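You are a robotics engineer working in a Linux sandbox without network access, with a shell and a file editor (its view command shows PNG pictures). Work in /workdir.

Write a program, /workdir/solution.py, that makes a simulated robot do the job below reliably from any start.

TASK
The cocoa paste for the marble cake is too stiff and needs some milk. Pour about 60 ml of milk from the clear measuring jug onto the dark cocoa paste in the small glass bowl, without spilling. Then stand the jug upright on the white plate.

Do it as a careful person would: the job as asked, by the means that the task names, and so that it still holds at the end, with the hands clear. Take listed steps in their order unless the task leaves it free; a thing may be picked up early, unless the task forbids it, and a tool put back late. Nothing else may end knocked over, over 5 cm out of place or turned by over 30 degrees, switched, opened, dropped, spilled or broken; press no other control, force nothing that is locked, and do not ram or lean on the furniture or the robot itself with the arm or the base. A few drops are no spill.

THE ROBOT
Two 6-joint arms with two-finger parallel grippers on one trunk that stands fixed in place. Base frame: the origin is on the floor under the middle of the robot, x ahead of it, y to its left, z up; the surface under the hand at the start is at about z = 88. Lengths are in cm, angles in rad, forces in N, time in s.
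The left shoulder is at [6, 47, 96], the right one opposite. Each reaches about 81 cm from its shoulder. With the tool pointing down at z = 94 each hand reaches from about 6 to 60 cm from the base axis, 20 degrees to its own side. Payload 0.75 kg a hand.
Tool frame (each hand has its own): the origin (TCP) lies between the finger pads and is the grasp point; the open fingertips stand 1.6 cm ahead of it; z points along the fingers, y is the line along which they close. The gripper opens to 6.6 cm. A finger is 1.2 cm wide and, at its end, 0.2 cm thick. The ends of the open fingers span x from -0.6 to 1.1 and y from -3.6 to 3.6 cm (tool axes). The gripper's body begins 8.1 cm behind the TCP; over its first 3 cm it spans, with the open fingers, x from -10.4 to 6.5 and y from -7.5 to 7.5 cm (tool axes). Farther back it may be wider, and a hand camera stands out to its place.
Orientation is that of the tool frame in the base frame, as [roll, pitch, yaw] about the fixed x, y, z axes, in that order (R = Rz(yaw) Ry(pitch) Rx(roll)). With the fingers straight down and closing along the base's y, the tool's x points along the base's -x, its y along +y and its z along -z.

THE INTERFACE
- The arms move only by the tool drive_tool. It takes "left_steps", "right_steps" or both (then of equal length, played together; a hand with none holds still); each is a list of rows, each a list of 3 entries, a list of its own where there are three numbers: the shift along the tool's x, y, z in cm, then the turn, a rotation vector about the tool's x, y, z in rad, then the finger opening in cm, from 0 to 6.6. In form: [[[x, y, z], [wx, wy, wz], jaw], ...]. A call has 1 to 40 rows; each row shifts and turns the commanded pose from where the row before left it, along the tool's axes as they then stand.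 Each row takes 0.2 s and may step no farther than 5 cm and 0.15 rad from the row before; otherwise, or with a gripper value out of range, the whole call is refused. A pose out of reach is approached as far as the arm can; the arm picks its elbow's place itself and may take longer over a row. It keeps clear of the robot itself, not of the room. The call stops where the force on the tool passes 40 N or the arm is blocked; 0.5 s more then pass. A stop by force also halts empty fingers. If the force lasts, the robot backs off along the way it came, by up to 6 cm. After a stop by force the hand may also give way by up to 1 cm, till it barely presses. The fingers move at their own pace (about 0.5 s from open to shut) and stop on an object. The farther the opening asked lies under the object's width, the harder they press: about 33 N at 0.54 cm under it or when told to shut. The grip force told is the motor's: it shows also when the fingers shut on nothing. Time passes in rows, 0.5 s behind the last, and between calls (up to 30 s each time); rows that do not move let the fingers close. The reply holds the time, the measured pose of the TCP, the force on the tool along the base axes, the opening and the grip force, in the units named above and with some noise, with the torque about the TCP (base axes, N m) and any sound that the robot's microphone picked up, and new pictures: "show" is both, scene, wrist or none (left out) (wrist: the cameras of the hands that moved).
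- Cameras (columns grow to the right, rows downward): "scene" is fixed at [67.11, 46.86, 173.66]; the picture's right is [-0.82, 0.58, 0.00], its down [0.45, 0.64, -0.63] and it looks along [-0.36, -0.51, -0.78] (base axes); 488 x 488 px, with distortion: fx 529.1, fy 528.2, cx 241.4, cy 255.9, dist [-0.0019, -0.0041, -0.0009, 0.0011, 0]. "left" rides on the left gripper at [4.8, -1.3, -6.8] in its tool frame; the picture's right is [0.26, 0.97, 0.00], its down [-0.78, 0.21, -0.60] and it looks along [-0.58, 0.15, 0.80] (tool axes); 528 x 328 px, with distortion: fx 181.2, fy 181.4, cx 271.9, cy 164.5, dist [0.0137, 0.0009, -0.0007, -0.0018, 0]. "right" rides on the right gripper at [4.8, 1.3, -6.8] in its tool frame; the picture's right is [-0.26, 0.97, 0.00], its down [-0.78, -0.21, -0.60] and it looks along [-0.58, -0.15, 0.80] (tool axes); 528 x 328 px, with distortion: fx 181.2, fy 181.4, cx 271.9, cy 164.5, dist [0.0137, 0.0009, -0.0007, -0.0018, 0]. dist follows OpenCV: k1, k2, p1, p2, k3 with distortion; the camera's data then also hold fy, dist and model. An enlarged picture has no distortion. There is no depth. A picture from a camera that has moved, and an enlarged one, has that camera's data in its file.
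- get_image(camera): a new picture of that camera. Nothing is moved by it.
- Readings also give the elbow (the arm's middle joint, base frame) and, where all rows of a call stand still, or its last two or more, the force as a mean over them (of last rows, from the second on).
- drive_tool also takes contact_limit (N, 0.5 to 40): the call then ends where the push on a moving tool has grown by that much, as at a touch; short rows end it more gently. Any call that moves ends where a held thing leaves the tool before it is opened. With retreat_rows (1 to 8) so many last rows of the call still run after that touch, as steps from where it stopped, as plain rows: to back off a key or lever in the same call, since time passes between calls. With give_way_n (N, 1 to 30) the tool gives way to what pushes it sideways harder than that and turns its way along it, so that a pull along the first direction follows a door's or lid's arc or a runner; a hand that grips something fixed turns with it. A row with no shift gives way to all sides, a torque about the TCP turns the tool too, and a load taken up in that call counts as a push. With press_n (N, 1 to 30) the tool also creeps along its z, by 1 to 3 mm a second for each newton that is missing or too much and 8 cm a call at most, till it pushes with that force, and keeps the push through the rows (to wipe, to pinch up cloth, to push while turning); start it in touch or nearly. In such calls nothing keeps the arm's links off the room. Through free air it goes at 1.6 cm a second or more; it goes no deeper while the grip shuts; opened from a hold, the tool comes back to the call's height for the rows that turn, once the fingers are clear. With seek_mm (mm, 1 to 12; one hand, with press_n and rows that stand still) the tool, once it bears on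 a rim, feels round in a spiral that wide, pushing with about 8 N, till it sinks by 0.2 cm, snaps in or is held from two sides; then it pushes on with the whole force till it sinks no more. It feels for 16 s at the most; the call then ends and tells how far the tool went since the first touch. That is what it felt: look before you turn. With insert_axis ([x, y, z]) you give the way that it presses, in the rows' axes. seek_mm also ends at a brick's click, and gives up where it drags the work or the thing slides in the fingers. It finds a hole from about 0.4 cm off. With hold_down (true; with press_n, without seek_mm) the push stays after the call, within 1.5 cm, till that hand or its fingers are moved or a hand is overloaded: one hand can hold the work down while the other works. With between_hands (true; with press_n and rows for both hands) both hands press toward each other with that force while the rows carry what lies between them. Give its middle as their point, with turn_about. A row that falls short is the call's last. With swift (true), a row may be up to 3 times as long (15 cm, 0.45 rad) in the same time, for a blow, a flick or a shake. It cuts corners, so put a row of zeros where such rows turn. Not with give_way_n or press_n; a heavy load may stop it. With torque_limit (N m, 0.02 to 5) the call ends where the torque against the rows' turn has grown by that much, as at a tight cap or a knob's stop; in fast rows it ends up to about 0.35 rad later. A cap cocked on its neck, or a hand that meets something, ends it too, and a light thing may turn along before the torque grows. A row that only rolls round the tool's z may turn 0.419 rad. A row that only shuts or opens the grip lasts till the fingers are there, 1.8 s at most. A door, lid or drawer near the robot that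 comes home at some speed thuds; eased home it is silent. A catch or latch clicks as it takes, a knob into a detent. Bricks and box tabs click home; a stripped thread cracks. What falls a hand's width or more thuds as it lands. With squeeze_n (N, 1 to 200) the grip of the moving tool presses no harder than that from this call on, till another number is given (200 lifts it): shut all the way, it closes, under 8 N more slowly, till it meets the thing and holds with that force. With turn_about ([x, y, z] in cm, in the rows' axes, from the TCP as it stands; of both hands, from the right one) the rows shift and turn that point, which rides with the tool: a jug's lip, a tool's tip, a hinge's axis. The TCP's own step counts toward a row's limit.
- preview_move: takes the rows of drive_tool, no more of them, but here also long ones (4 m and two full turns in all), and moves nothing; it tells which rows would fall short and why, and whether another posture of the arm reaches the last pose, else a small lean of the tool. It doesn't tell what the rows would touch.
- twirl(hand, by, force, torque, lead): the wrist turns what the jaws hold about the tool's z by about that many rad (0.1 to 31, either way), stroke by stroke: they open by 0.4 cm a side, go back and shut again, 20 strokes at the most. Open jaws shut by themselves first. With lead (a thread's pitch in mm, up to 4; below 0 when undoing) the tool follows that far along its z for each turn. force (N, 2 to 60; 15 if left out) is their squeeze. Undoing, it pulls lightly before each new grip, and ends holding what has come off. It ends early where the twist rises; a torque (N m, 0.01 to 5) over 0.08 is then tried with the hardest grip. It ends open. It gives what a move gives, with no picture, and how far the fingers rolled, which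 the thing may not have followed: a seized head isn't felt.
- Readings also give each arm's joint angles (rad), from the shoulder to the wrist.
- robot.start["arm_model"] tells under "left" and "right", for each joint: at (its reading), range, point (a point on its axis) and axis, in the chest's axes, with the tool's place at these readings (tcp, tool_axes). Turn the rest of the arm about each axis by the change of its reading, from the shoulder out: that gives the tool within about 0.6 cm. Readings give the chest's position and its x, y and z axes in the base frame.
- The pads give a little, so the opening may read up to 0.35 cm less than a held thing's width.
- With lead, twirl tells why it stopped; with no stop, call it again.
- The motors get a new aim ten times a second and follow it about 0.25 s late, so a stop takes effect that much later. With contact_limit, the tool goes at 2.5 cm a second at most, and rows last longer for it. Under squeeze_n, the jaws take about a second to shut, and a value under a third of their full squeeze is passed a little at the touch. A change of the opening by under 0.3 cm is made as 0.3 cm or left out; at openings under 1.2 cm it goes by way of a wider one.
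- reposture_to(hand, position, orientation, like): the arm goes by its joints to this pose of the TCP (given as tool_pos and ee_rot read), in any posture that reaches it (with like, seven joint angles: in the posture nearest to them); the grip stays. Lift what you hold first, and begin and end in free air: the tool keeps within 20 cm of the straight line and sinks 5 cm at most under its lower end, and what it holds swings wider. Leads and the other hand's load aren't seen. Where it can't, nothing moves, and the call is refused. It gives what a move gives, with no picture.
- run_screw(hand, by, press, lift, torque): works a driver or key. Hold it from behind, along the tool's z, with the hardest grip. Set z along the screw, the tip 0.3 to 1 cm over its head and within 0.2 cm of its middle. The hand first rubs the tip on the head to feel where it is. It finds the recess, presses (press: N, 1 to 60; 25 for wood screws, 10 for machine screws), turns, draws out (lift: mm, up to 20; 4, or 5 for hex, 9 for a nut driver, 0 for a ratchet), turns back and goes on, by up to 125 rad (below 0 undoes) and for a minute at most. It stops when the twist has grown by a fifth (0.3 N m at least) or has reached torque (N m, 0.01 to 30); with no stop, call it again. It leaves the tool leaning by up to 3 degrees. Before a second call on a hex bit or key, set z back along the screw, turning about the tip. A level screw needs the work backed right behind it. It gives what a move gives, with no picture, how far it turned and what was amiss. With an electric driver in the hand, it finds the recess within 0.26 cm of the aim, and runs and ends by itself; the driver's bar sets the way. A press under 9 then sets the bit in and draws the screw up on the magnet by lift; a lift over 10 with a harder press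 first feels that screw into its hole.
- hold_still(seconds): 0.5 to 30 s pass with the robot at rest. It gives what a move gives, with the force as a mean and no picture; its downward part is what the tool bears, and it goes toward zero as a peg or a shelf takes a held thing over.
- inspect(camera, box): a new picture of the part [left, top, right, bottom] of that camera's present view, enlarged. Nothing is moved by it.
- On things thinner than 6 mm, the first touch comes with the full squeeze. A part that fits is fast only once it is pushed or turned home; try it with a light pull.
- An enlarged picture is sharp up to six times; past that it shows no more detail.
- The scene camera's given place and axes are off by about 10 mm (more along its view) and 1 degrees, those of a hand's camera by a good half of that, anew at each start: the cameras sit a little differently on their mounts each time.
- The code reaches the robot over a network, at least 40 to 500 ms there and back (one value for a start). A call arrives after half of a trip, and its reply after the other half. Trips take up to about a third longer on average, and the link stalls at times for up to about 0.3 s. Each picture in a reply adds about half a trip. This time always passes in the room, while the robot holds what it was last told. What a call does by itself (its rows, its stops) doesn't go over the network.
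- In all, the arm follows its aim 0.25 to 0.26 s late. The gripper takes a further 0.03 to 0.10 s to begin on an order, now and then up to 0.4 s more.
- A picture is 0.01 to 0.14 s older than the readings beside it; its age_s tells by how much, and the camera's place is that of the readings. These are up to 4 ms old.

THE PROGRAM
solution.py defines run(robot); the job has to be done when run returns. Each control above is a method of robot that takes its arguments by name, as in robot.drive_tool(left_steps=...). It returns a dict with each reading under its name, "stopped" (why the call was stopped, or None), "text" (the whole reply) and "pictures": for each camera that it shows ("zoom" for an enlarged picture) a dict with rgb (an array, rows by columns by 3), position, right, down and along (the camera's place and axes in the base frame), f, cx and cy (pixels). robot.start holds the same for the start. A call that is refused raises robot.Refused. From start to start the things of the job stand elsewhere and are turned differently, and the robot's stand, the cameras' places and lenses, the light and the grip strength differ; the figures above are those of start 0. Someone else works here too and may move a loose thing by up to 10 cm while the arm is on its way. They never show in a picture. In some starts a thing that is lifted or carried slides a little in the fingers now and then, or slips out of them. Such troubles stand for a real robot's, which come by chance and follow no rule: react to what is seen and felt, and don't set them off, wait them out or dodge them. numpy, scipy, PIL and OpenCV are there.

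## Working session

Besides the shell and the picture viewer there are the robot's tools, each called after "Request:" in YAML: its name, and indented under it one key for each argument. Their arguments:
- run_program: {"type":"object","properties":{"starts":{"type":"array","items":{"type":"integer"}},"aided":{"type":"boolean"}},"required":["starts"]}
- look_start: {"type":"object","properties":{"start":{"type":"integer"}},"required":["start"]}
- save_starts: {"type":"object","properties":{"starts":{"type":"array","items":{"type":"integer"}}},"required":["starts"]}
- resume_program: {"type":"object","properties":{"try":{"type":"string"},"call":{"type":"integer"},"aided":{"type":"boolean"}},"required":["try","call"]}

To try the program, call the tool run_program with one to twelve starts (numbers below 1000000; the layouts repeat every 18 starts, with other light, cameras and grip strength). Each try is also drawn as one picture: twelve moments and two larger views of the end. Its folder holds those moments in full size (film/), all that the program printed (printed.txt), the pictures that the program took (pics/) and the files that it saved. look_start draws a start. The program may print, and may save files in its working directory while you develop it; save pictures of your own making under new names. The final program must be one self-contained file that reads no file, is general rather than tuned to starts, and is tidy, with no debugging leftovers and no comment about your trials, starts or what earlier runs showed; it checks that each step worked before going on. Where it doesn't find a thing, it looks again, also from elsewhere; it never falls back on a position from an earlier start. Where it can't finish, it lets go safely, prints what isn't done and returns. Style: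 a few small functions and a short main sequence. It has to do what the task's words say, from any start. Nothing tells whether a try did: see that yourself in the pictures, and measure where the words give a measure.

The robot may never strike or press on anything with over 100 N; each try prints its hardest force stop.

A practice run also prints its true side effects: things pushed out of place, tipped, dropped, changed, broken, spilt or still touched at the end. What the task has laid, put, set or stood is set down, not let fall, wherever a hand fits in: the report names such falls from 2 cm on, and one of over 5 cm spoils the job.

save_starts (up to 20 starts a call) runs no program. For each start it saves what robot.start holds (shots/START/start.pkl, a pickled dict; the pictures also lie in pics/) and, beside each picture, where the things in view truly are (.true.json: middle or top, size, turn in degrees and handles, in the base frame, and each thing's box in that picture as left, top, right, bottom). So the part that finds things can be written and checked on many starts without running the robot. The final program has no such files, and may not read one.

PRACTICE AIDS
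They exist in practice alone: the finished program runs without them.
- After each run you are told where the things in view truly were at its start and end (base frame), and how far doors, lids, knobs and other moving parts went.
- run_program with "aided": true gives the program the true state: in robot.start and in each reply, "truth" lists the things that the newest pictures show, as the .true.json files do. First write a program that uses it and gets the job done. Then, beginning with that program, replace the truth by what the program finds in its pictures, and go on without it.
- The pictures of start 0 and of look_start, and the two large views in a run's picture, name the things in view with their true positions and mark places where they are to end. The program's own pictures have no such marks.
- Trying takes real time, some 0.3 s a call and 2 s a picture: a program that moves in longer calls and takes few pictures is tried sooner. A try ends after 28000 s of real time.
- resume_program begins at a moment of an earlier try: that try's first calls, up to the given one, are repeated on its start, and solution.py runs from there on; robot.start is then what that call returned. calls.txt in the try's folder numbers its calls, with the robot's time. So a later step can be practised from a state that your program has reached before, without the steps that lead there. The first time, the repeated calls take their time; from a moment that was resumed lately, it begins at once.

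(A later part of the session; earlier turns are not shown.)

View /workdir/runs/019_start214/film.png

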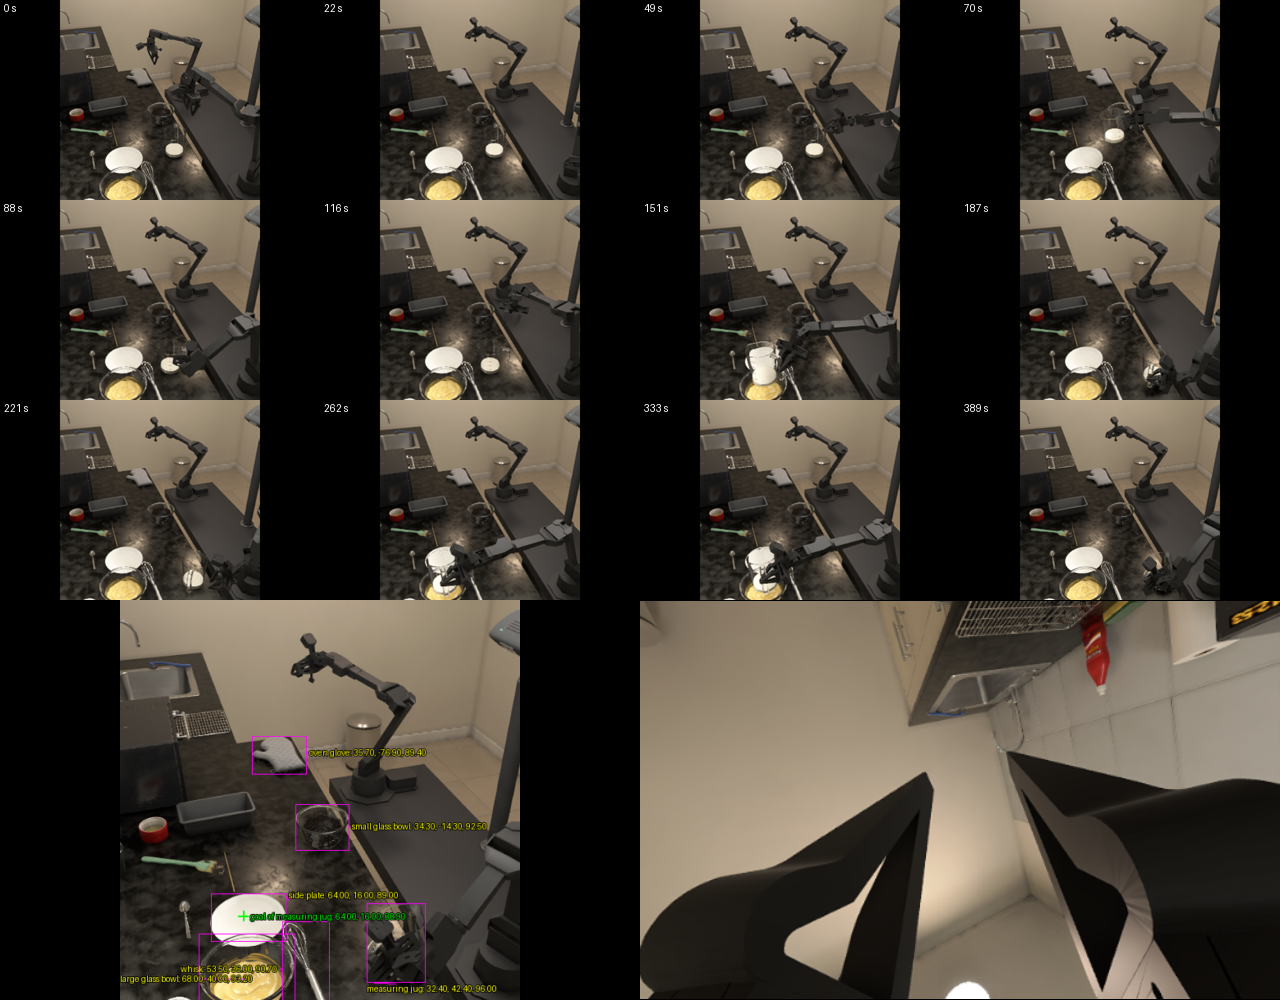

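```bash
cd /workdir; wc -l parts/*; cat runs/019_start214/dev.txt | cut -c1-220 | head -150
```

```text
  169 parts/p1_geo.py
  205 parts/p2_plan.py
  207 parts/p3_vision.py
  129 parts/p3b_eyes.py
   57 parts/p4_arm.py
  287 parts/p5_job.py
 1054 total
   0.0 survey
   1.9     jaw left 3.6 gap 3.60 [ 29.    20.37 117.69] 
  11.6     jaw right 3.6 gap 3.60 [ 30.02 -46.95 115.85] 
  16.5   o001 plate [62.95 16.5  86.23] 0.67 
  16.5   o002 fit_st [34.71 16.07 86.16] yaw -115.1 tilt 1.1 ml 130.6 g 0.84 w 0.73 moved 0.1 1deg 
  16.5   o003 bowl [67.34 43.27 87.68] 0.70 
  16.5 pick_up Grip(hand='left', side=1)
  33.7   o004 bowl [67.34 43.32 87.72] 0.70 
  33.7   o005 aim_at [33.31 18.44 84.86] yaw -113.5 tilt 5.8 ml 108.1 g 0.73 w 0.40 moved 3.6 6deg 
  38.1   o006 aim_at [34.44 19.35 85.23] yaw -113.8 tilt 5.7 ml 138.3 g 0.63 w 0.76 moved 1.4 1deg 
  43.5     settle 1 calls, off 0.13 [ 0.05 -0.06  0.11] lead [-0.06  0.11 -0.71] 0.9deg F [-0.9, -2.6, 7.0] gap 3.60
  43.5   o007 aim_at [35.4  19.57 86.12] yaw -114.2 tilt 5.1 ml 120.1 g 0.54 w 0.34 moved 1.2 1deg 
  48.4     settle 3 calls, off 0.19 [ 0.06  0.12 -0.14] lead [-0.08 -0.09  0.9 ] 1.6deg F [0.3, -6.4, -8.6] gap 3.60
  48.4   o008 aim_at [35.41 19.31 86.31] yaw -113.5 tilt 5.5 ml 131.0 g 0.55 w 0.70 moved 0.4 1deg 
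  52.8     settle 2 calls, off 0.09 [ 0.05 -0.06 -0.03] lead [ 0.01 -0.15 -0.17] 0.5deg F [-5.2, 12.7, 2.1] gap 3.60
  54.7     jaw left 0.0 gap 0.95 [32.53 10.79 96.02] 
  54.7   o009 align_ [34.65 15.85 87.71] yaw -114.7 tilt 0.9 ml 134.9 g 0.82 w 0.72 moved 4.1 5deg 
  54.7 carry [41.8 28.4 88. ] yaw 160.0 tilt 0.0 6.0
  54.7   o010 bowl [68.2  45.08 87.7 ] 0.70 
  75.9 put_down [41.8 28.4 88. ]
  75.9   o011 watch [39.28 29.6  92.  ] yaw 158.0 tilt 6.0 ml 135.0 g 0.62 w 0.62 moved 2.7 6deg 
  75.9   o012 watch [39.23 29.47 91.84] yaw 157.8 tilt 6.2 ml 135.4 g 0.62 w 0.62 moved 2.7 7deg 
  75.9   o013 watch [39.28 29.6  91.99] yaw 158.1 tilt 5.9 ml 134.9 g 0.62 w 0.62 moved 2.7 6deg 
  80.5     settle 2 calls, off 0.13 [ 0.05  0.05 -0.11] lead [ 0.22 -0.18  0.28] 1.6deg F [-13.7, -1.9, -3.9] gap 0.95
  80.5   o014 watch [41.33 28.15 91.81] yaw 156.3 tilt 0.9 ml 132.5 g 0.66 w 0.59 moved 0.3 2deg 
  84.1     settle 2 calls, off 0.12 [ 0.05 -0.09  0.06] lead [-0.08  0.05 -0.31] 0.6deg F [2.1, -0.8, 2.8] gap 0.95
  85.8     settle 1 calls, off 0.07 [-0.04 -0.05  0.  ] lead [-0.03  0.1  -0.31] 0.5deg F [2.7, 0.2, 2.7] gap 0.95
  85.8 withdraw
  88.1     jaw left 3.6 gap 3.55 [35.25 31.91 98.71] 
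 104.3 look_round
 104.3   o015 bowl [68.2  45.08 87.71] 0.71 
 104.3   o016 plate [63.8  17.89 87.72] 0.73 
 104.3   o017 fit_st [41.42 28.38 88.05] yaw 156.2 tilt 1.2 ml 130.0 g 0.86 w 0.74 moved 0.1 1deg 
 104.3 pick_up Grip(hand='left', side=-1)
 117.5   o018 bowl [68.2  45.12 87.75] 0.70 
 117.5   o019 aim_at [38.69 28.08 85.46] yaw 158.4 tilt 4.6 ml 109.5 g 0.71 w 0.54 moved 3.0 5deg 
 121.4   o020 aim_at [38.92 28.74 85.35] yaw 160.1 tilt 5.9 ml 141.0 g 0.63 w 0.74 moved 0.7 2deg 
 127.0     settle 2 calls, off 0.13 [-0.02 -0.   -0.13] lead [-0.09  0.28 -0.14] 1.2deg F [1.8, -3.4, 2.8] gap 3.55
 127.0   o021 aim_at [39.38 28.88 85.72] yaw 160.2 tilt 6.1 ml 115.0 g 0.50 w 0.04 moved 0.6 1deg 
 131.3     settle 3 calls, off 0.19 [ 0.04  0.13 -0.12] lead [-0.02 -0.18  0.79] 1.9deg F [1.4, -3.1, -7.6] gap 3.55
 131.3   o022 aim_at [39.36 28.78 85.83] yaw 160.3 tilt 6.5 ml 115.4 g 0.51 w 0.03 moved 0.1 0deg 
 135.5     settle 2 calls, off 0.17 [0.02 0.02 0.15] lead [-0.08  0.14  0.35] 0.3deg F [6.0, -10.9, -2.2] gap 3.55
 137.4     jaw left 0.0 gap 0.85 [31.25 32.71 95.7 ] 
 137.4   o023 align_ [40.99 28.33 87.82] yaw 157.9 tilt 1.2 ml 128.2 g 0.85 w 0.71 moved 1.9 6deg 
 137.4 pour
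 137.4 carry [ 67.48  45.68 106.44] yaw 130.0 tilt 0.0
 137.4   o024 bowl [67.67 45.42 87.72] 0.70 
 150.5   o025 bowl [67.67 45.42 87.75] 0.45 
 150.5   o026 bowl [67.32 44.   87.24] 0.45 
 158.5   o027 bowl [65.03 46.04 87.89] 0.52 
 158.5   o028 bowl [63.46 44.15 88.09] 0.59 
 166.4 let_go
 166.4 carry [33.27 41.38 88.  ] yaw 60.0 tilt 0.0 6.0
 166.4   o029 bowl [67.67 45.42 87.74] 0.45 
 166.4   o030 bowl [67.32 44.06 87.32] 0.44 
 181.3 put_down [33.27 41.38 88.  ]
 181.3   o031 watch [30.3  42.78 91.18] yaw 54.6 tilt 5.3 ml 121.2 g 0.56 w 0.35 moved 3.1 7deg 
 181.3   o032 watch [30.2  42.7  90.72] yaw 54.3 tilt 9.2 ml 134.2 g 0.65 w 0.34 moved 3.3 10deg 
 181.3   o033 watch [30.34 42.94 91.02] yaw 54.2 tilt 9.0 ml 134.2 g 0.63 w 0.35 moved 2.9 10deg 
 186.7     settle 2 calls, off 0.18 [ 0.03  0.05 -0.17] lead [ 0.27 -0.    0.69] 0.6deg F [-7.8, -5.6, -5.0] gap 0.88
 186.7   o034 watch [33.3  41.74 92.13] yaw 55.0 tilt 0.7 ml 135.5 g 0.64 w 0.29 moved 0.4 1deg 
 190.7     settle 2 calls, off 0.10 [ 0.03 -0.03 -0.01] lead [-0.01  0.01 -0.07] 1.2deg F [-0.6, 0.5, 2.2] gap 0.88
 192.4     settle 1 calls, off 0.04 [ 0.02 -0.01  0.01] lead [-0.03  0.01 -0.08] 1.0deg F [1.3, 1.0, 4.4] gap 0.88
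 192.4 withdraw
 194.6     jaw left 3.6 gap 3.58 [40.94 49.85 99.  ] 
 207.5 look_round
 207.5   o035 bowl [67.67 45.4  87.69] 0.70 
 207.5   o036 plate [63.27 18.25 87.75] 0.72 
 207.5   o037 fit_st [32.72 40.54 87.29] yaw 54.4 tilt 1.0 ml 139.8 g 0.88 w 0.59 moved 0.1 0deg 
 207.5 pick_up Grip(hand='left', side=-1)
 217.2   o038 bowl [67.67 45.42 87.72] 0.70 
 217.2   o039 aim_at [37.87 39.06 91.53] yaw 60.4 tilt 3.9 ml 134.0 g 0.71 w 0.55 moved 5.1 7deg 
 220.6   o040 aim_at [37.4  39.56 91.3 ] yaw 60.4 tilt 4.3 ml 122.6 g 0.62 w 0.46 moved 0.8 1deg 
 225.4     settle 1 calls, off 0.21 [ 0.03 -0.07  0.19] lead [-0.01 -0.05 -0.32] 0.8deg F [-1.8, 1.9, 7.0] gap 3.58
 225.4   o041 aim_at [37.5  39.62 91.16] yaw 61.0 tilt 4.8 ml 115.0 g 0.40 w 0.20 moved 0.3 1deg 
 225.4   o042 aim_at [36.7  40.59 90.85] yaw 60.6 tilt 4.4 ml 115.0 g 0.56 w 0.00 moved 1.4 0deg 
 228.1     settle 1 calls, off 0.24 [ 0.18 -0.15 -0.05] lead [-0.19  0.1  -0.28] 1.0deg F [3.2, -2.4, 5.2] gap 3.58
 228.1   o043 aim_at [36.8  40.86 90.78] yaw 60.5 tilt 4.5 ml 115.1 g 0.52 w 0.04 moved 0.3 0deg 
 232.4     settle 2 calls, off 0.09 [-0.01  0.09 -0.01] lead [0.25 0.12 0.11] 1.0deg F [-10.5, -4.7, 0.7] gap 3.58
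 234.8     jaw left 0.0 gap 0.82 [41.35 49.85 99.6 ] 
 234.8   o044 align_ [33.44 41.77 88.37] yaw 54.2 tilt 0.8 ml 129.1 g 0.67 w 0.22 moved 3.1 8deg 
 234.8 pour
 234.8 carry [ 68.8   45.87 106.44] yaw 90.0 tilt 0.0
 234.8   o045 bowl [68.8  45.58 87.73] 0.70 
 246.6   o046 bowl [68.78 44.63 87.27] 0.41 
 246.6   o047 bowl [68.31 44.08 87.8 ] 0.44 
 254.6   o048 bowl [66.   44.8  88.12] 0.42 
 254.6   o049 bowl [63.44 44.12 88.1 ] 0.61 
 262.5 pour
 262.5 carry [ 63.2   44.32 106.44] yaw 140.0 tilt 0.0
 262.5   o050 bowl [64.83 41.81 87.77] 0.30 
 262.5   o051 bowl [68.38 44.46 87.78] 0.42 
 272.5   o052 bowl [63.56 45.1  88.23] 0.23 
 272.5   o053 bowl [68.9 44.5 86.9] 0.47 
 280.7   o054 bowl [63.47 44.39 88.05] 0.63 
 280.7   o055 bowl [59.34 31.87 87.66] 0.57 
 288.7   o056 watch [ 63.42  44.61 104.  ] yaw 136.4 tilt 6.4 ml 125.3 g 0.69 w 0.55 moved 0.9 6deg 
 288.7   o057 watch [ 63.42  44.68 104.03] yaw 136.3 tilt 6.7 ml 126.8 g 0.68 w 0.56 moved 1.0 7deg 
 288.7   o058 watch [ 63.42  44.61 104.  ] yaw 136.4 tilt 6.4 ml 125.2 g 0.69 w 0.55 moved 0.9 6deg 
 293.0     settle 1 calls, off 0.41 [-0.09 -0.11 -0.38] lead [-0.63  0.16  2.62] 4.0deg F [5.3, -1.2, -8.0] gap 0.82
 299.3   o059 watch [ 56.13  51.66 107.65] yaw 145.8 tilt 43.6 ml 143.5 g 0.79 w 0.58 moved 1.4 6deg 
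 299.3   o060 bowl [67.86 44.78 87.21] 0.57 
 299.3   o061 bowl [68.86 44.46 87.08] 0.63 
 299.3 pour
 299.3 carry [ 68.86  44.76 106.44] yaw 90.0 tilt 0.0
 308.1   o062 bowl [68.79 45.48 87.64] 0.66 
 316.0   o063 bowl [68.8  45.49 87.65] 0.46 
 316.0   o064 bowl [68.42 44.35 87.56] 0.43 
 324.2   o065 bowl [65.8  45.29 88.1 ] 0.39 
 324.2   o066 bowl [63.42 44.46 88.04] 0.59 
 332.1 let_go
 332.1 carry [34.41 41.52 88.  ] yaw 30.0 tilt 0.0 6.0
 332.1   o067 bowl [68.8  45.51 87.7 ] 0.45 
 332.1   o068 bowl [68.44 44.19 87.34] 0.45 
 343.3 put_down [34.41 41.52 88.  ]
 343.3   o069 watch [34.9  41.77 94.27] yaw 30.6 tilt 12.1 ml 145.1 g 0.24 w 0.17 moved 2.1 7deg 
 343.3   o070 watch [33.19 44.79 91.58] yaw 25.4 tilt 3.2 ml 145.5 g 0.46 w 0.08 moved 4.3 13deg 
 343.3   o071 watch [33.29 44.83 91.66] yaw 22.7 tilt 3.1 ml 145.3 g 0.43 w 0.08 moved 2.7 7deg 
 348.1     settle 1 calls, off 0.23 [ 0.05 -0.04  0.12] lead [ 0.05 -0.06 -0.1 ] 1.3deg F [-10.2, -3.5, 0.8] gap 0.80
 348.1   o072 watch [34.59 42.19 91.74] yaw 24.5 tilt 6.2 ml 149.0 g 0.21 w 0.13 moved 0.5 9deg 
 348.1   o073 watch [32.47 45.19 90.02] yaw 30.1 tilt 9.0 ml 144.7 g 0.33 w 0.02 moved 3.4 10deg 
 348.1   o074 watch [33.08 39.62 92.27] yaw 35.0 tilt 8.7 ml 148.0 g 0.20 w 0.09 moved 0.7 7deg 
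 353.3 STOPPED time: 353.3
left_tool_pos: [42.0, 46.21, 99.35]
left_ee_rot: [-2.789, 0.988, 2.437]
left_contact_force: [1.6, 1.1, -0.2]
left_ft_torque: [-0.06, 0.09, -0.04]
left_finger_gap: 0.8
left_finger_force: 27.7
left_joint angles: [-0.473, 0.028, 0.0, 2.11, 1.089, 1.306, -1.857]
left_elbow: [12.09, 50.09, 125.8]
right_tool_pos: [24.84, -80.04, 122.82]
right_ee_rot: [3.117, 1.127, 2.072]
right_contact_force: [-0.5, -0.8, 0.9]
right_ft_torque: [-0.1, -0.13, 0.04]
right_finger_gap: 3.6
right_finger_force: 0.0
right_joint angles: [-1.061, -0.506, 0.0, 1.868, 0.028, 0.654, -0.019]
right_elbow: [1.4, -38.8, 
 353.3 let_go
 353.3 carry [34.41 41.52 88.  ] yaw 30.0 tilt 0.0 6.0
 353.3   o075 bowl [68.8  45.59 87.75] 0.69 
 360.9 put_down [34.41 41.52 88.  ]
 360.9   o076 watch [35.07 41.93 94.69] yaw 30.0 tilt 12.9 ml 147.0 g 0.27 w 0.16 moved 2.1 8deg 
 360.9   o077 watch [33.01 45.34 91.78] yaw 23.9 tilt 5.5 ml 149.4 g 0.46 w 0.10 moved 4.3 15deg 
 360.9   o078 watch [33.5  44.97 91.89] yaw 22.4 tilt 2.8 ml 139.4 g 0.41 w 0.08 moved 2.8 7deg 
 366.3     settle 1 calls, off 0.23 [0.05 0.14 0.14] lead [ 0.04 -0.15 -0.37] 1.4deg F [-7.5, -0.7, 2.7] gap 0.80
 366.3   o079 watch [34.28 42.12 91.52] yaw 29.5 tilt 4.3 ml 146.1 g 0.22 w 0.12 moved 1.6 4deg 
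 366.3   o080 watch [33.43 46.44 91.2 ] yaw 17.9 tilt 8.5 ml 139.6 g 0.30 w 0.02 moved 1.9 16deg 
 366.3   o081 watch [33.16 39.79 92.45] yaw 35.0 tilt 8.8 ml 147.5 g 0.20 w 0.08 moved 0.8 7deg 
```

```bash
cd /workdir; cat parts/p1_geo.py parts/p2_plan.py
```

```text
"""Pour 60 ml of milk from the measuring jug onto the cocoa paste, then stand the jug on the plate.

Lengths are in cm, angles in rad. A pose is a 4 x 4 matrix in the base frame. The jug's frame has its
origin under the middle of its base, z up its axis and x toward its handle.
"""
from collections import namedtuple
from contextlib import suppress
from itertools import product

import cv2
import numpy as np
from numpy import radians as rad
from numpy.linalg import inv, norm
from scipy.optimize import brentq
from scipy.spatial.transform import Rotation

WANTED_ML = 60.0
ATTEMPTS = 6
TABLE = 88.0

SHOULDER = {"left": np.array([6.0, 47.0, 96.0]), "right": np.array([6.0, -47.0, 96.0])}
OTHER = {"left": "right", "right": "left"}
UPPER_ARM, FOREARM, HAND = 30.58, 30.0, 20.0
OPEN, NARROW = 6.6, 3.6
FAST, STEADY, SLOW = 3.5, 2.0, 1.2
MOST_LEAD = 4.5

JUG_HEIGHT, JUG_RADIUS = 14.4, 5.87
LIP = np.array([-7.05, 0.0, JUG_HEIGHT])
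MIDDLE = np.array([1.0, 0.0, JUG_HEIGHT / 2])
GRIP_POINT = np.array([9.5, 0.0, 9.2])
GRIP_PITCH, BAR_SLANT = rad(25), rad(2)
BOWL_HEIGHT, BOWL_RADIUS = 9.0, 8.55
PLATE_HEIGHT, PLATE_RADIUS, PLATE_FLOOR = 1.9, 9.98, 0.6


class Trouble(Exception):
    """A step did not work."""


class Moved(Trouble):
    """The bowl or the plate is no longer where it was."""


# ---------------------------------------------------------------- poses and kinematics

def pose(position=(0, 0, 0), rotation=np.eye(3)):
    matrix = np.eye(4)
    matrix[:3, :3], matrix[:3, 3] = rotation, position
    return matrix


def about_y(angle):
    c, s = np.cos(angle), np.sin(angle)
    return np.array([[c, 0, s], [0, 1, 0], [-s, 0, c]])


def about_z(angle):
    c, s = np.cos(angle), np.sin(angle)
    return np.array([[c, -s, 0], [s, c, 0], [0, 0, 1]])


def turned(vector):
    return cv2.Rodrigues(np.array(vector, float))[0]


def turn_of(rotation):
    return Rotation.from_matrix(rotation).as_rotvec()


def apply(frame, points):
    return points @ frame[:3, :3].T + frame[:3, 3]


def raised(frame, height):
    return pose([0, 0, height]) @ frame


def carried_along(frame, start, end):
    """The pose, shifted and turned by what lies between two others."""
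    return pose((frame + end - start)[:3, 3], end[:3, :3] @ start[:3, :3].T @ frame[:3, :3])


def apart(a, b):
    """How far two poses differ, with a turn counted at the jug's width."""
    return max(norm((a - b)[:3, 3]), 12 * norm(turn_of(a[:3, :3].T @ b[:3, :3])))


def bearing(vector):
    return np.arctan2(vector[1], vector[0])


def wrapped(angle):
    return (angle + np.pi) % (2 * np.pi) - np.pi


def aimed(azimuth, pitch):
    """The tool's axes when its fingers point along the azimuth, pitched down, and close level."""
    return about_z(azimuth) @ about_y(np.pi / 2 + pitch)


def standing(place, yaw, floor=TABLE):
    return pose([place[0], place[1], floor], about_z(yaw))


def wrist_of(hand, tool):
    return tool[:3, 3] - HAND * tool[:3, 2] - SHOULDER[hand]


def joints(hand, tool):
    """Waist, shoulder, elbow and the three wrist angles, with the wrist pitch positive."""
    wrist = wrist_of(hand, tool)
    reach = np.clip(norm(wrist), 5, UPPER_ARM + FOREARM - 0.01)
    rise = np.arctan2(wrist[2], np.hypot(wrist[0], wrist[1]))
    upper = rise + np.arccos((reach ** 2 + UPPER_ARM ** 2 - FOREARM ** 2) / (2 * reach * UPPER_ARM))
    fore = rise - np.arccos((reach ** 2 - UPPER_ARM ** 2 + FOREARM ** 2) / (2 * reach * FOREARM))
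    m = about_y(fore) @ about_z(-bearing(wrist)) @ tool[:3, :3] @ about_y(-np.pi / 2)
    return np.array([bearing(wrist), 1.373 - upper, 0.197 + upper - fore, np.arctan2(m[1, 0], -m[2, 0]),
                     np.arccos(np.clip(m[0, 0], -1, 1)), np.arctan2(m[0, 1], m[0, 2])])


def arm_points(hand, tool):
    """Points along the upper arm and the forearm."""
    waist, shoulder = joints(hand, tool)[:2]
    elbow = UPPER_ARM * aimed(waist, shoulder - 1.373)[:, 2]
    return SHOULDER[hand] + np.vstack([np.linspace(0 * elbow, elbow, 7), np.linspace(elbow, wrist_of(hand, tool), 8)])


def strain(hand, *tools):
    """How awkward the worst of these tool poses is for the arm; infinite where it cannot go."""
    worst = 0.0
    for tool in tools:
        reach, q = norm(wrist_of(hand, tool)), joints(hand, tool)
        rolled = max(abs(q[3]), abs(q[5]))
        near_limit = max(0, 20 - reach, reach - 56, 30 * max(0.2 - q[4], q[4] - 2.05, rolled - 2.85, -1.6 - q[1]))
        if near_limit > 4:
            return np.inf
        worst = max(worst, (max(0, reach - 49) / 7) ** 3 + 3 * max(0, 0.45 - q[4]) + max(0, q[4] - 1.6)
                    + max(0, rolled - 2.2) + 2 * near_limit)
    return worst


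def jumps(hand, tools):
    """Whether the wrist would have to flip between two of these poses."""
    return np.abs(np.diff([joints(hand, tool) for tool in tools], axis=0)).max() > 1.5


def line(start, end):
    """A straight path from one pose to another, as a function of 0..1."""
    turn = turn_of(end[:3, :3] @ start[:3, :3].T)
    return lambda u: pose(start[:3, 3] + u * (end - start)[:3, 3], turned(u * turn) @ start[:3, :3])


def swing(hand, start, end, hump=0.0):
    """A path round the shoulder on which the tool's heading, pitch and roll change evenly."""
    def polar(tool):
        wrist = wrist_of(hand, tool)
        heading = bearing(tool[:3, 1]) - np.pi / 2
        rest = Rotation.from_matrix(about_z(-heading) @ tool[:3, :3] @ about_y(-np.pi / 2)).as_euler("ZXY")
        return np.array([bearing(wrist), norm(wrist[:2]), tool[2, 3], wrapped(heading - bearing(wrist)), *rest[1:]])

    def path(u):
        azimuth, radius, height, heading, roll, pitch = (1 - u) * first + u * last
        axes = Rotation.from_euler("ZXY", [azimuth + heading, roll, pitch + np.pi / 2]).as_matrix()
        place = SHOULDER[hand] + radius * about_z(azimuth)[:, 0] + HAND * axes[:, 2]
        return pose([place[0], place[1], height + hump * np.sin(np.pi * u)], axes)

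    first, last = polar(start), polar(end)
    return path


# ---------------------------------------------------------------- planning

Grip = namedtuple("Grip", "hand side")
GRIPS = [Grip(hand, side) for hand in SHOULDER for side in (1, -1)]
YAWS = rad(np.arange(-180, 180, 10))
STAND_OFF = pose([2.8, 0, -10.8], about_y(rad(20)))
HOVER, SAFE_HEIGHT = 6.0, TABLE + 11
HAND_HULL = np.array([*product((-3, 2, 6.5), (-7.5, -3.7, 0, 3.7, 7.5), (-8.1, -11)),
                      *product((-10.4, -7), (-3, 3), (-8.1, -11)), *product((-4, 4), (-4, 0, 4), (-15, -19, -23)),
                      *product((0,), (-2.5, 2.5), (1.6, -3))])
JUG_HULL = np.array([[radius * np.cos(a), radius * np.sin(a), z] for a in YAWS[::3]
                     for radius, z in ((5, 0), (5.5, 7), (6.3, JUG_HEIGHT))] + [[10, 0, 3], [10, 0, 13]])


class Layout:
    """Where things stand: the scene camera, the jug's pose (None while it is held), the bowl and the plate.

    back: where the crowded back of the table begins. spare: places on its free front, between the three things.
    """

    def __init__(self, eye, jug, bowl, plate):
        self.eye, self.jug, self.bowl, self.plate = eye, jug, bowl, plate
        home, self.back = jug[:3, 3], plate[0] - 8
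        front = min(home[0], bowl[0], plate[0] - 30)
        self.spare = np.array([*product(np.linspace(front, max(home[0], front + 8), 3),
                                        np.linspace(bowl[1] - 4, max(home[1], plate[1]), 10), [TABLE])])

    def shift(self, by):
        self.bowl, self.plate, self.spare, self.back = self.bowl + by, self.plate + by, self.spare + by, self.back + by[0]


def in_hand(side):
    """The tool in the jug's frame: it comes from the side and puts one finger through the handle."""
    return pose(GRIP_POINT, about_y(BAR_SLANT) @ aimed(side * np.pi / 2, GRIP_PITCH))


def backed(tool, distance):
    return tool @ pose([0, 0, -distance])


def parked(hand):
    """Out of the way at the arm's own side, with the hand's camera looking at the wall."""
    outward = np.sign(SHOULDER[hand][1]) * rad(60)
    return pose(SHOULDER[hand] + 38 * about_z(outward)[:, 0] + [0, 0, 27], aimed(outward, rad(25)))


def lookout(hand):
    """Above the table's front edge, with the hand's camera looking over the table."""
    side = np.sign(SHOULDER[hand][1])
    return pose([28, 28 * side, 123], aimed(-side * rad(35), rad(52)))


def gap_to_post(points, place, radius, height):
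    return np.maximum(norm(points[:, :2] - place[:2], axis=1) - radius, points[:, 2] - TABLE - height).min()


def room(points, layout):
    """The least room between these points and the bowl, or the crowded back of the table beside the plate."""
    beside = np.maximum(layout.back - points[:, 0], 12 - norm(points[:, :2] - layout.plate[:2], axis=1))
    back = np.maximum(beside, points[:, 2] - TABLE - 10.5).min()
    return min(gap_to_post(points, layout.bowl, BOWL_RADIUS, BOWL_HEIGHT), back + 1)


def sight_gap(eye, targets, points):
    """How near these points come to the lines of sight from the eye to the targets."""
    rays = targets - eye
    share = np.clip((points - eye) @ rays.T / (rays ** 2).sum(axis=1), 0, 1)
    return norm(points[:, None] - eye - share[..., None] * rays, axis=2).min()


def passage(hand, start, end, layout, load, hover):
    """Paths that lead up, across and down to so high above the end. load: a held jug's hull, in the tool's axes."""
    hull = np.vstack([HAND_HULL, *load])

    def cost(up, down, hump):
        path = swing(hand, raised(start, up), raised(end, down), hump)
        tools = [path(u) for u in np.linspace(0, 1, 25)]
        points = np.array([apply(tool, hull) for tool in tools])
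        gap, lowest = room(np.vstack(points), layout), points[..., 2].min(axis=1)
        if layout.jug is not None:
            gap = min(gap, gap_to_post(np.vstack(points), layout.jug[:3, 3], JUG_RADIUS + 1, JUG_HEIGHT))
        if gap < 1 or lowest.min() < TABLE + 3 or jumps(hand, tools):
            return np.inf
        return (strain(hand, *tools[2:]) + 0.8 * max(0, 5 - gap) + 0.8 * (SAFE_HEIGHT - lowest).clip(0).mean()
                + 0.03 * (up + down + hump))

    def lifts(tool):
        aloft = apply(tool, hull)[:, 2].min() > SAFE_HEIGHT
        return [z for z in ((0, 4, 8) if aloft else (HOVER, 9, 13)) if strain(hand, raised(tool, z)) < np.inf]

    best = min([(cost(*choice), choice) for choice in product(lifts(start) or [HOVER], lifts(end), (0, 6, 14))],
               default=(np.inf, None))
    if best[0] == np.inf:
        raise Trouble(f"there is no clear way for the {hand} hand")
    up, down, hump = best[1]
    above_start, above_end = raised(start, up), raised(end, down)
    return [line(start, above_start), swing(hand, above_start, above_end, hump), line(above_end, raised(end, hover))]


def standing_cost(grip, jug, layout):
    """What it costs to take the jug from this pose, or to leave it there, in this grip."""
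    tool = jug @ in_hand(grip.side)
    before = tool @ STAND_OFF
    if strain(grip.hand, tool) == np.inf:
        return np.inf
    gap = min(room(apply(t, HAND_HULL), layout) for t in (tool, backed(tool, 4), before))
    if gap < 1:
        return np.inf
    return (strain(grip.hand, tool, before, raised(tool, HOVER), raised(before, HOVER))
            + 0.5 * max(0, 3.5 - gap) + max(0, -tool[0, 2] - 0.3))


def pouring(bowl, yaw, tilt):
    """The jug's pose over the bowl. It turns about its grip point and is higher while its base swings by."""
    lip = np.array([bowl[0], bowl[1], TABLE + BOWL_HEIGHT + 3]) + 0.5 * about_z(yaw)[:, 0]
    pivot = lip + about_z(yaw) @ about_y(-rad(75)) @ (GRIP_POINT - LIP)
    pivot[2] += np.interp(tilt, rad([0, 40, 56, 70]), [1, 3.5, 3.5, 0])
    return pose(pivot, about_z(yaw) @ about_y(-tilt)) @ pose(-GRIP_POINT)


def watching_cost(grip, jug, layout):
    """How badly the scene camera would see the tilted jug's milk: hidden, against something white or edge on."""
    tool = jug @ in_hand(grip.side)
    milk = apply(jug, np.array([[-2, -4.5, 0], [-2, 4.5, 0], [-4, -3, 7], [-4, 3, 7], [-5, 0, 0], [-6, 0, 12]]))
    hand, arm = apply(tool, HAND_HULL[:-4]), arm_points(grip.hand, tool)

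    def clear(targets):
        return min(sight_gap(layout.eye, targets, hand) - 1.5, sight_gap(layout.eye, targets, arm) - 5)

    if clear(milk) < 0:
        return np.inf
    rays = milk[:5] - layout.eye
    behind = milk[:5] + rays * ((TABLE + 2.5 - milk[:5, 2]) / rays[:, 2])[:, None]
    white = min(norm(behind[:, :2] - layout.bowl[:2], axis=1).min() - 6.5,
                norm(behind[:, :2] - layout.plate[:2], axis=1).min() - PLATE_RADIUS)
    into_mouth = -rays[4] @ jug[:3, 2] / norm(rays[4])
    return (0.5 * max(0, 3 - clear(milk)) + 0.3 * max(0, 2 - clear(apply(jug, JUG_HULL[2::3])))
            + 0.6 * max(0, 2.5 - white) + np.interp(into_mouth, [-0.7, -0.35, 0, 0.3, 0.65, 1], [1.5, 0.7, 1.5, 0, 0, 1]))


def pour_plan(grip, layout):
    """Cost and the jug's yaw for the best pour in this grip."""
    def cost(yaw):
        tools = [pouring(layout.bowl, yaw, tilt) @ in_hand(grip.side) for tilt in rad([0, 20, 40, 55, 70, 85])]
        awkward = strain(grip.hand, *tools)
        if awkward == np.inf or jumps(grip.hand, tools):
            return np.inf
        return 1.5 * awkward + watching_cost(grip, pouring(layout.bowl, yaw, rad(75)), layout)

    return min((cost(yaw), yaw) for yaw in YAWS)


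def plate_plan(grip, layout):
    """Cost and the jug's yaw for standing it on the plate, with the hand on the robot's side."""
    return min((standing_cost(grip, standing(layout.plate, yaw, TABLE + PLATE_FLOOR), layout), yaw)
               for yaw in YAWS if np.cos(yaw) < -0.45)


def resting_poses(layout):
    """Poses for setting the jug down to change grips, on the free front of the table."""
    places = [p for p in layout.spare if min(norm(p - layout.bowl), norm(p - layout.plate)) > 17.5]
    jugs = [standing(place, yaw) for place in places for yaw in YAWS]
    return [jug for jug in jugs if room(apply(jug, JUG_HULL[-2:]), layout) > 3]


class Routes:
    """The cheapest chains of grips that lead to the pour, if that is still to do, and on to the plate."""

    REGRIP = 1.5

    def __init__(self, layout, poured):
        self.layout = layout
        rests = resting_poses(layout)
        costs = {grip: np.array([standing_cost(grip, jug, layout) for jug in rests]) for grip in GRIPS}
        unease = np.array([max(0, jug[0, 0]) + 0.1 * max(0, 21 - norm(jug[:3, 3] - layout.bowl)) for jug in rests])
        self.change = {(a, b): min(zip(self.REGRIP + costs[a] + costs[b] + unease, rests), key=lambda way: way[0],
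                                   default=(np.inf, None)) for a, b in product(GRIPS, GRIPS)}
        self.to_go = self.chains({grip: plate_plan(grip, layout)[0] for grip in GRIPS})
        if not poured:
            self.to_go = self.chains({grip: pour_plan(grip, layout)[0] + self.to_go[grip][0] for grip in GRIPS})

    def chains(self, goal_costs):
        """For each grip: the cost to the goal, and the next grip (None if it serves as it is)."""
        best = {grip: (cost, None) for grip, cost in goal_costs.items()}
        for _, a, b in product(range(3), GRIPS, GRIPS):
            if self.change[a, b][0] + best[b][0] < best[a][0]:
                best[a] = (self.change[a, b][0] + best[b][0], b)
        return best

    def first_grip(self):
        cost, grip = min((standing_cost(grip, self.layout.jug, self.layout) + self.to_go[grip][0], grip) for grip in GRIPS)
        if cost == np.inf:
            raise Trouble("no grip on the handle leads on from here")
        return grip

    def resting_pose(self, grip):
        """Where to set the jug down for the next grip; None if this grip serves."""
        cost, following = self.to_go[grip]
        if cost == np.inf:
            raise Trouble("this grip leads nowhere")
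        return following and self.change[grip, following][1]
```

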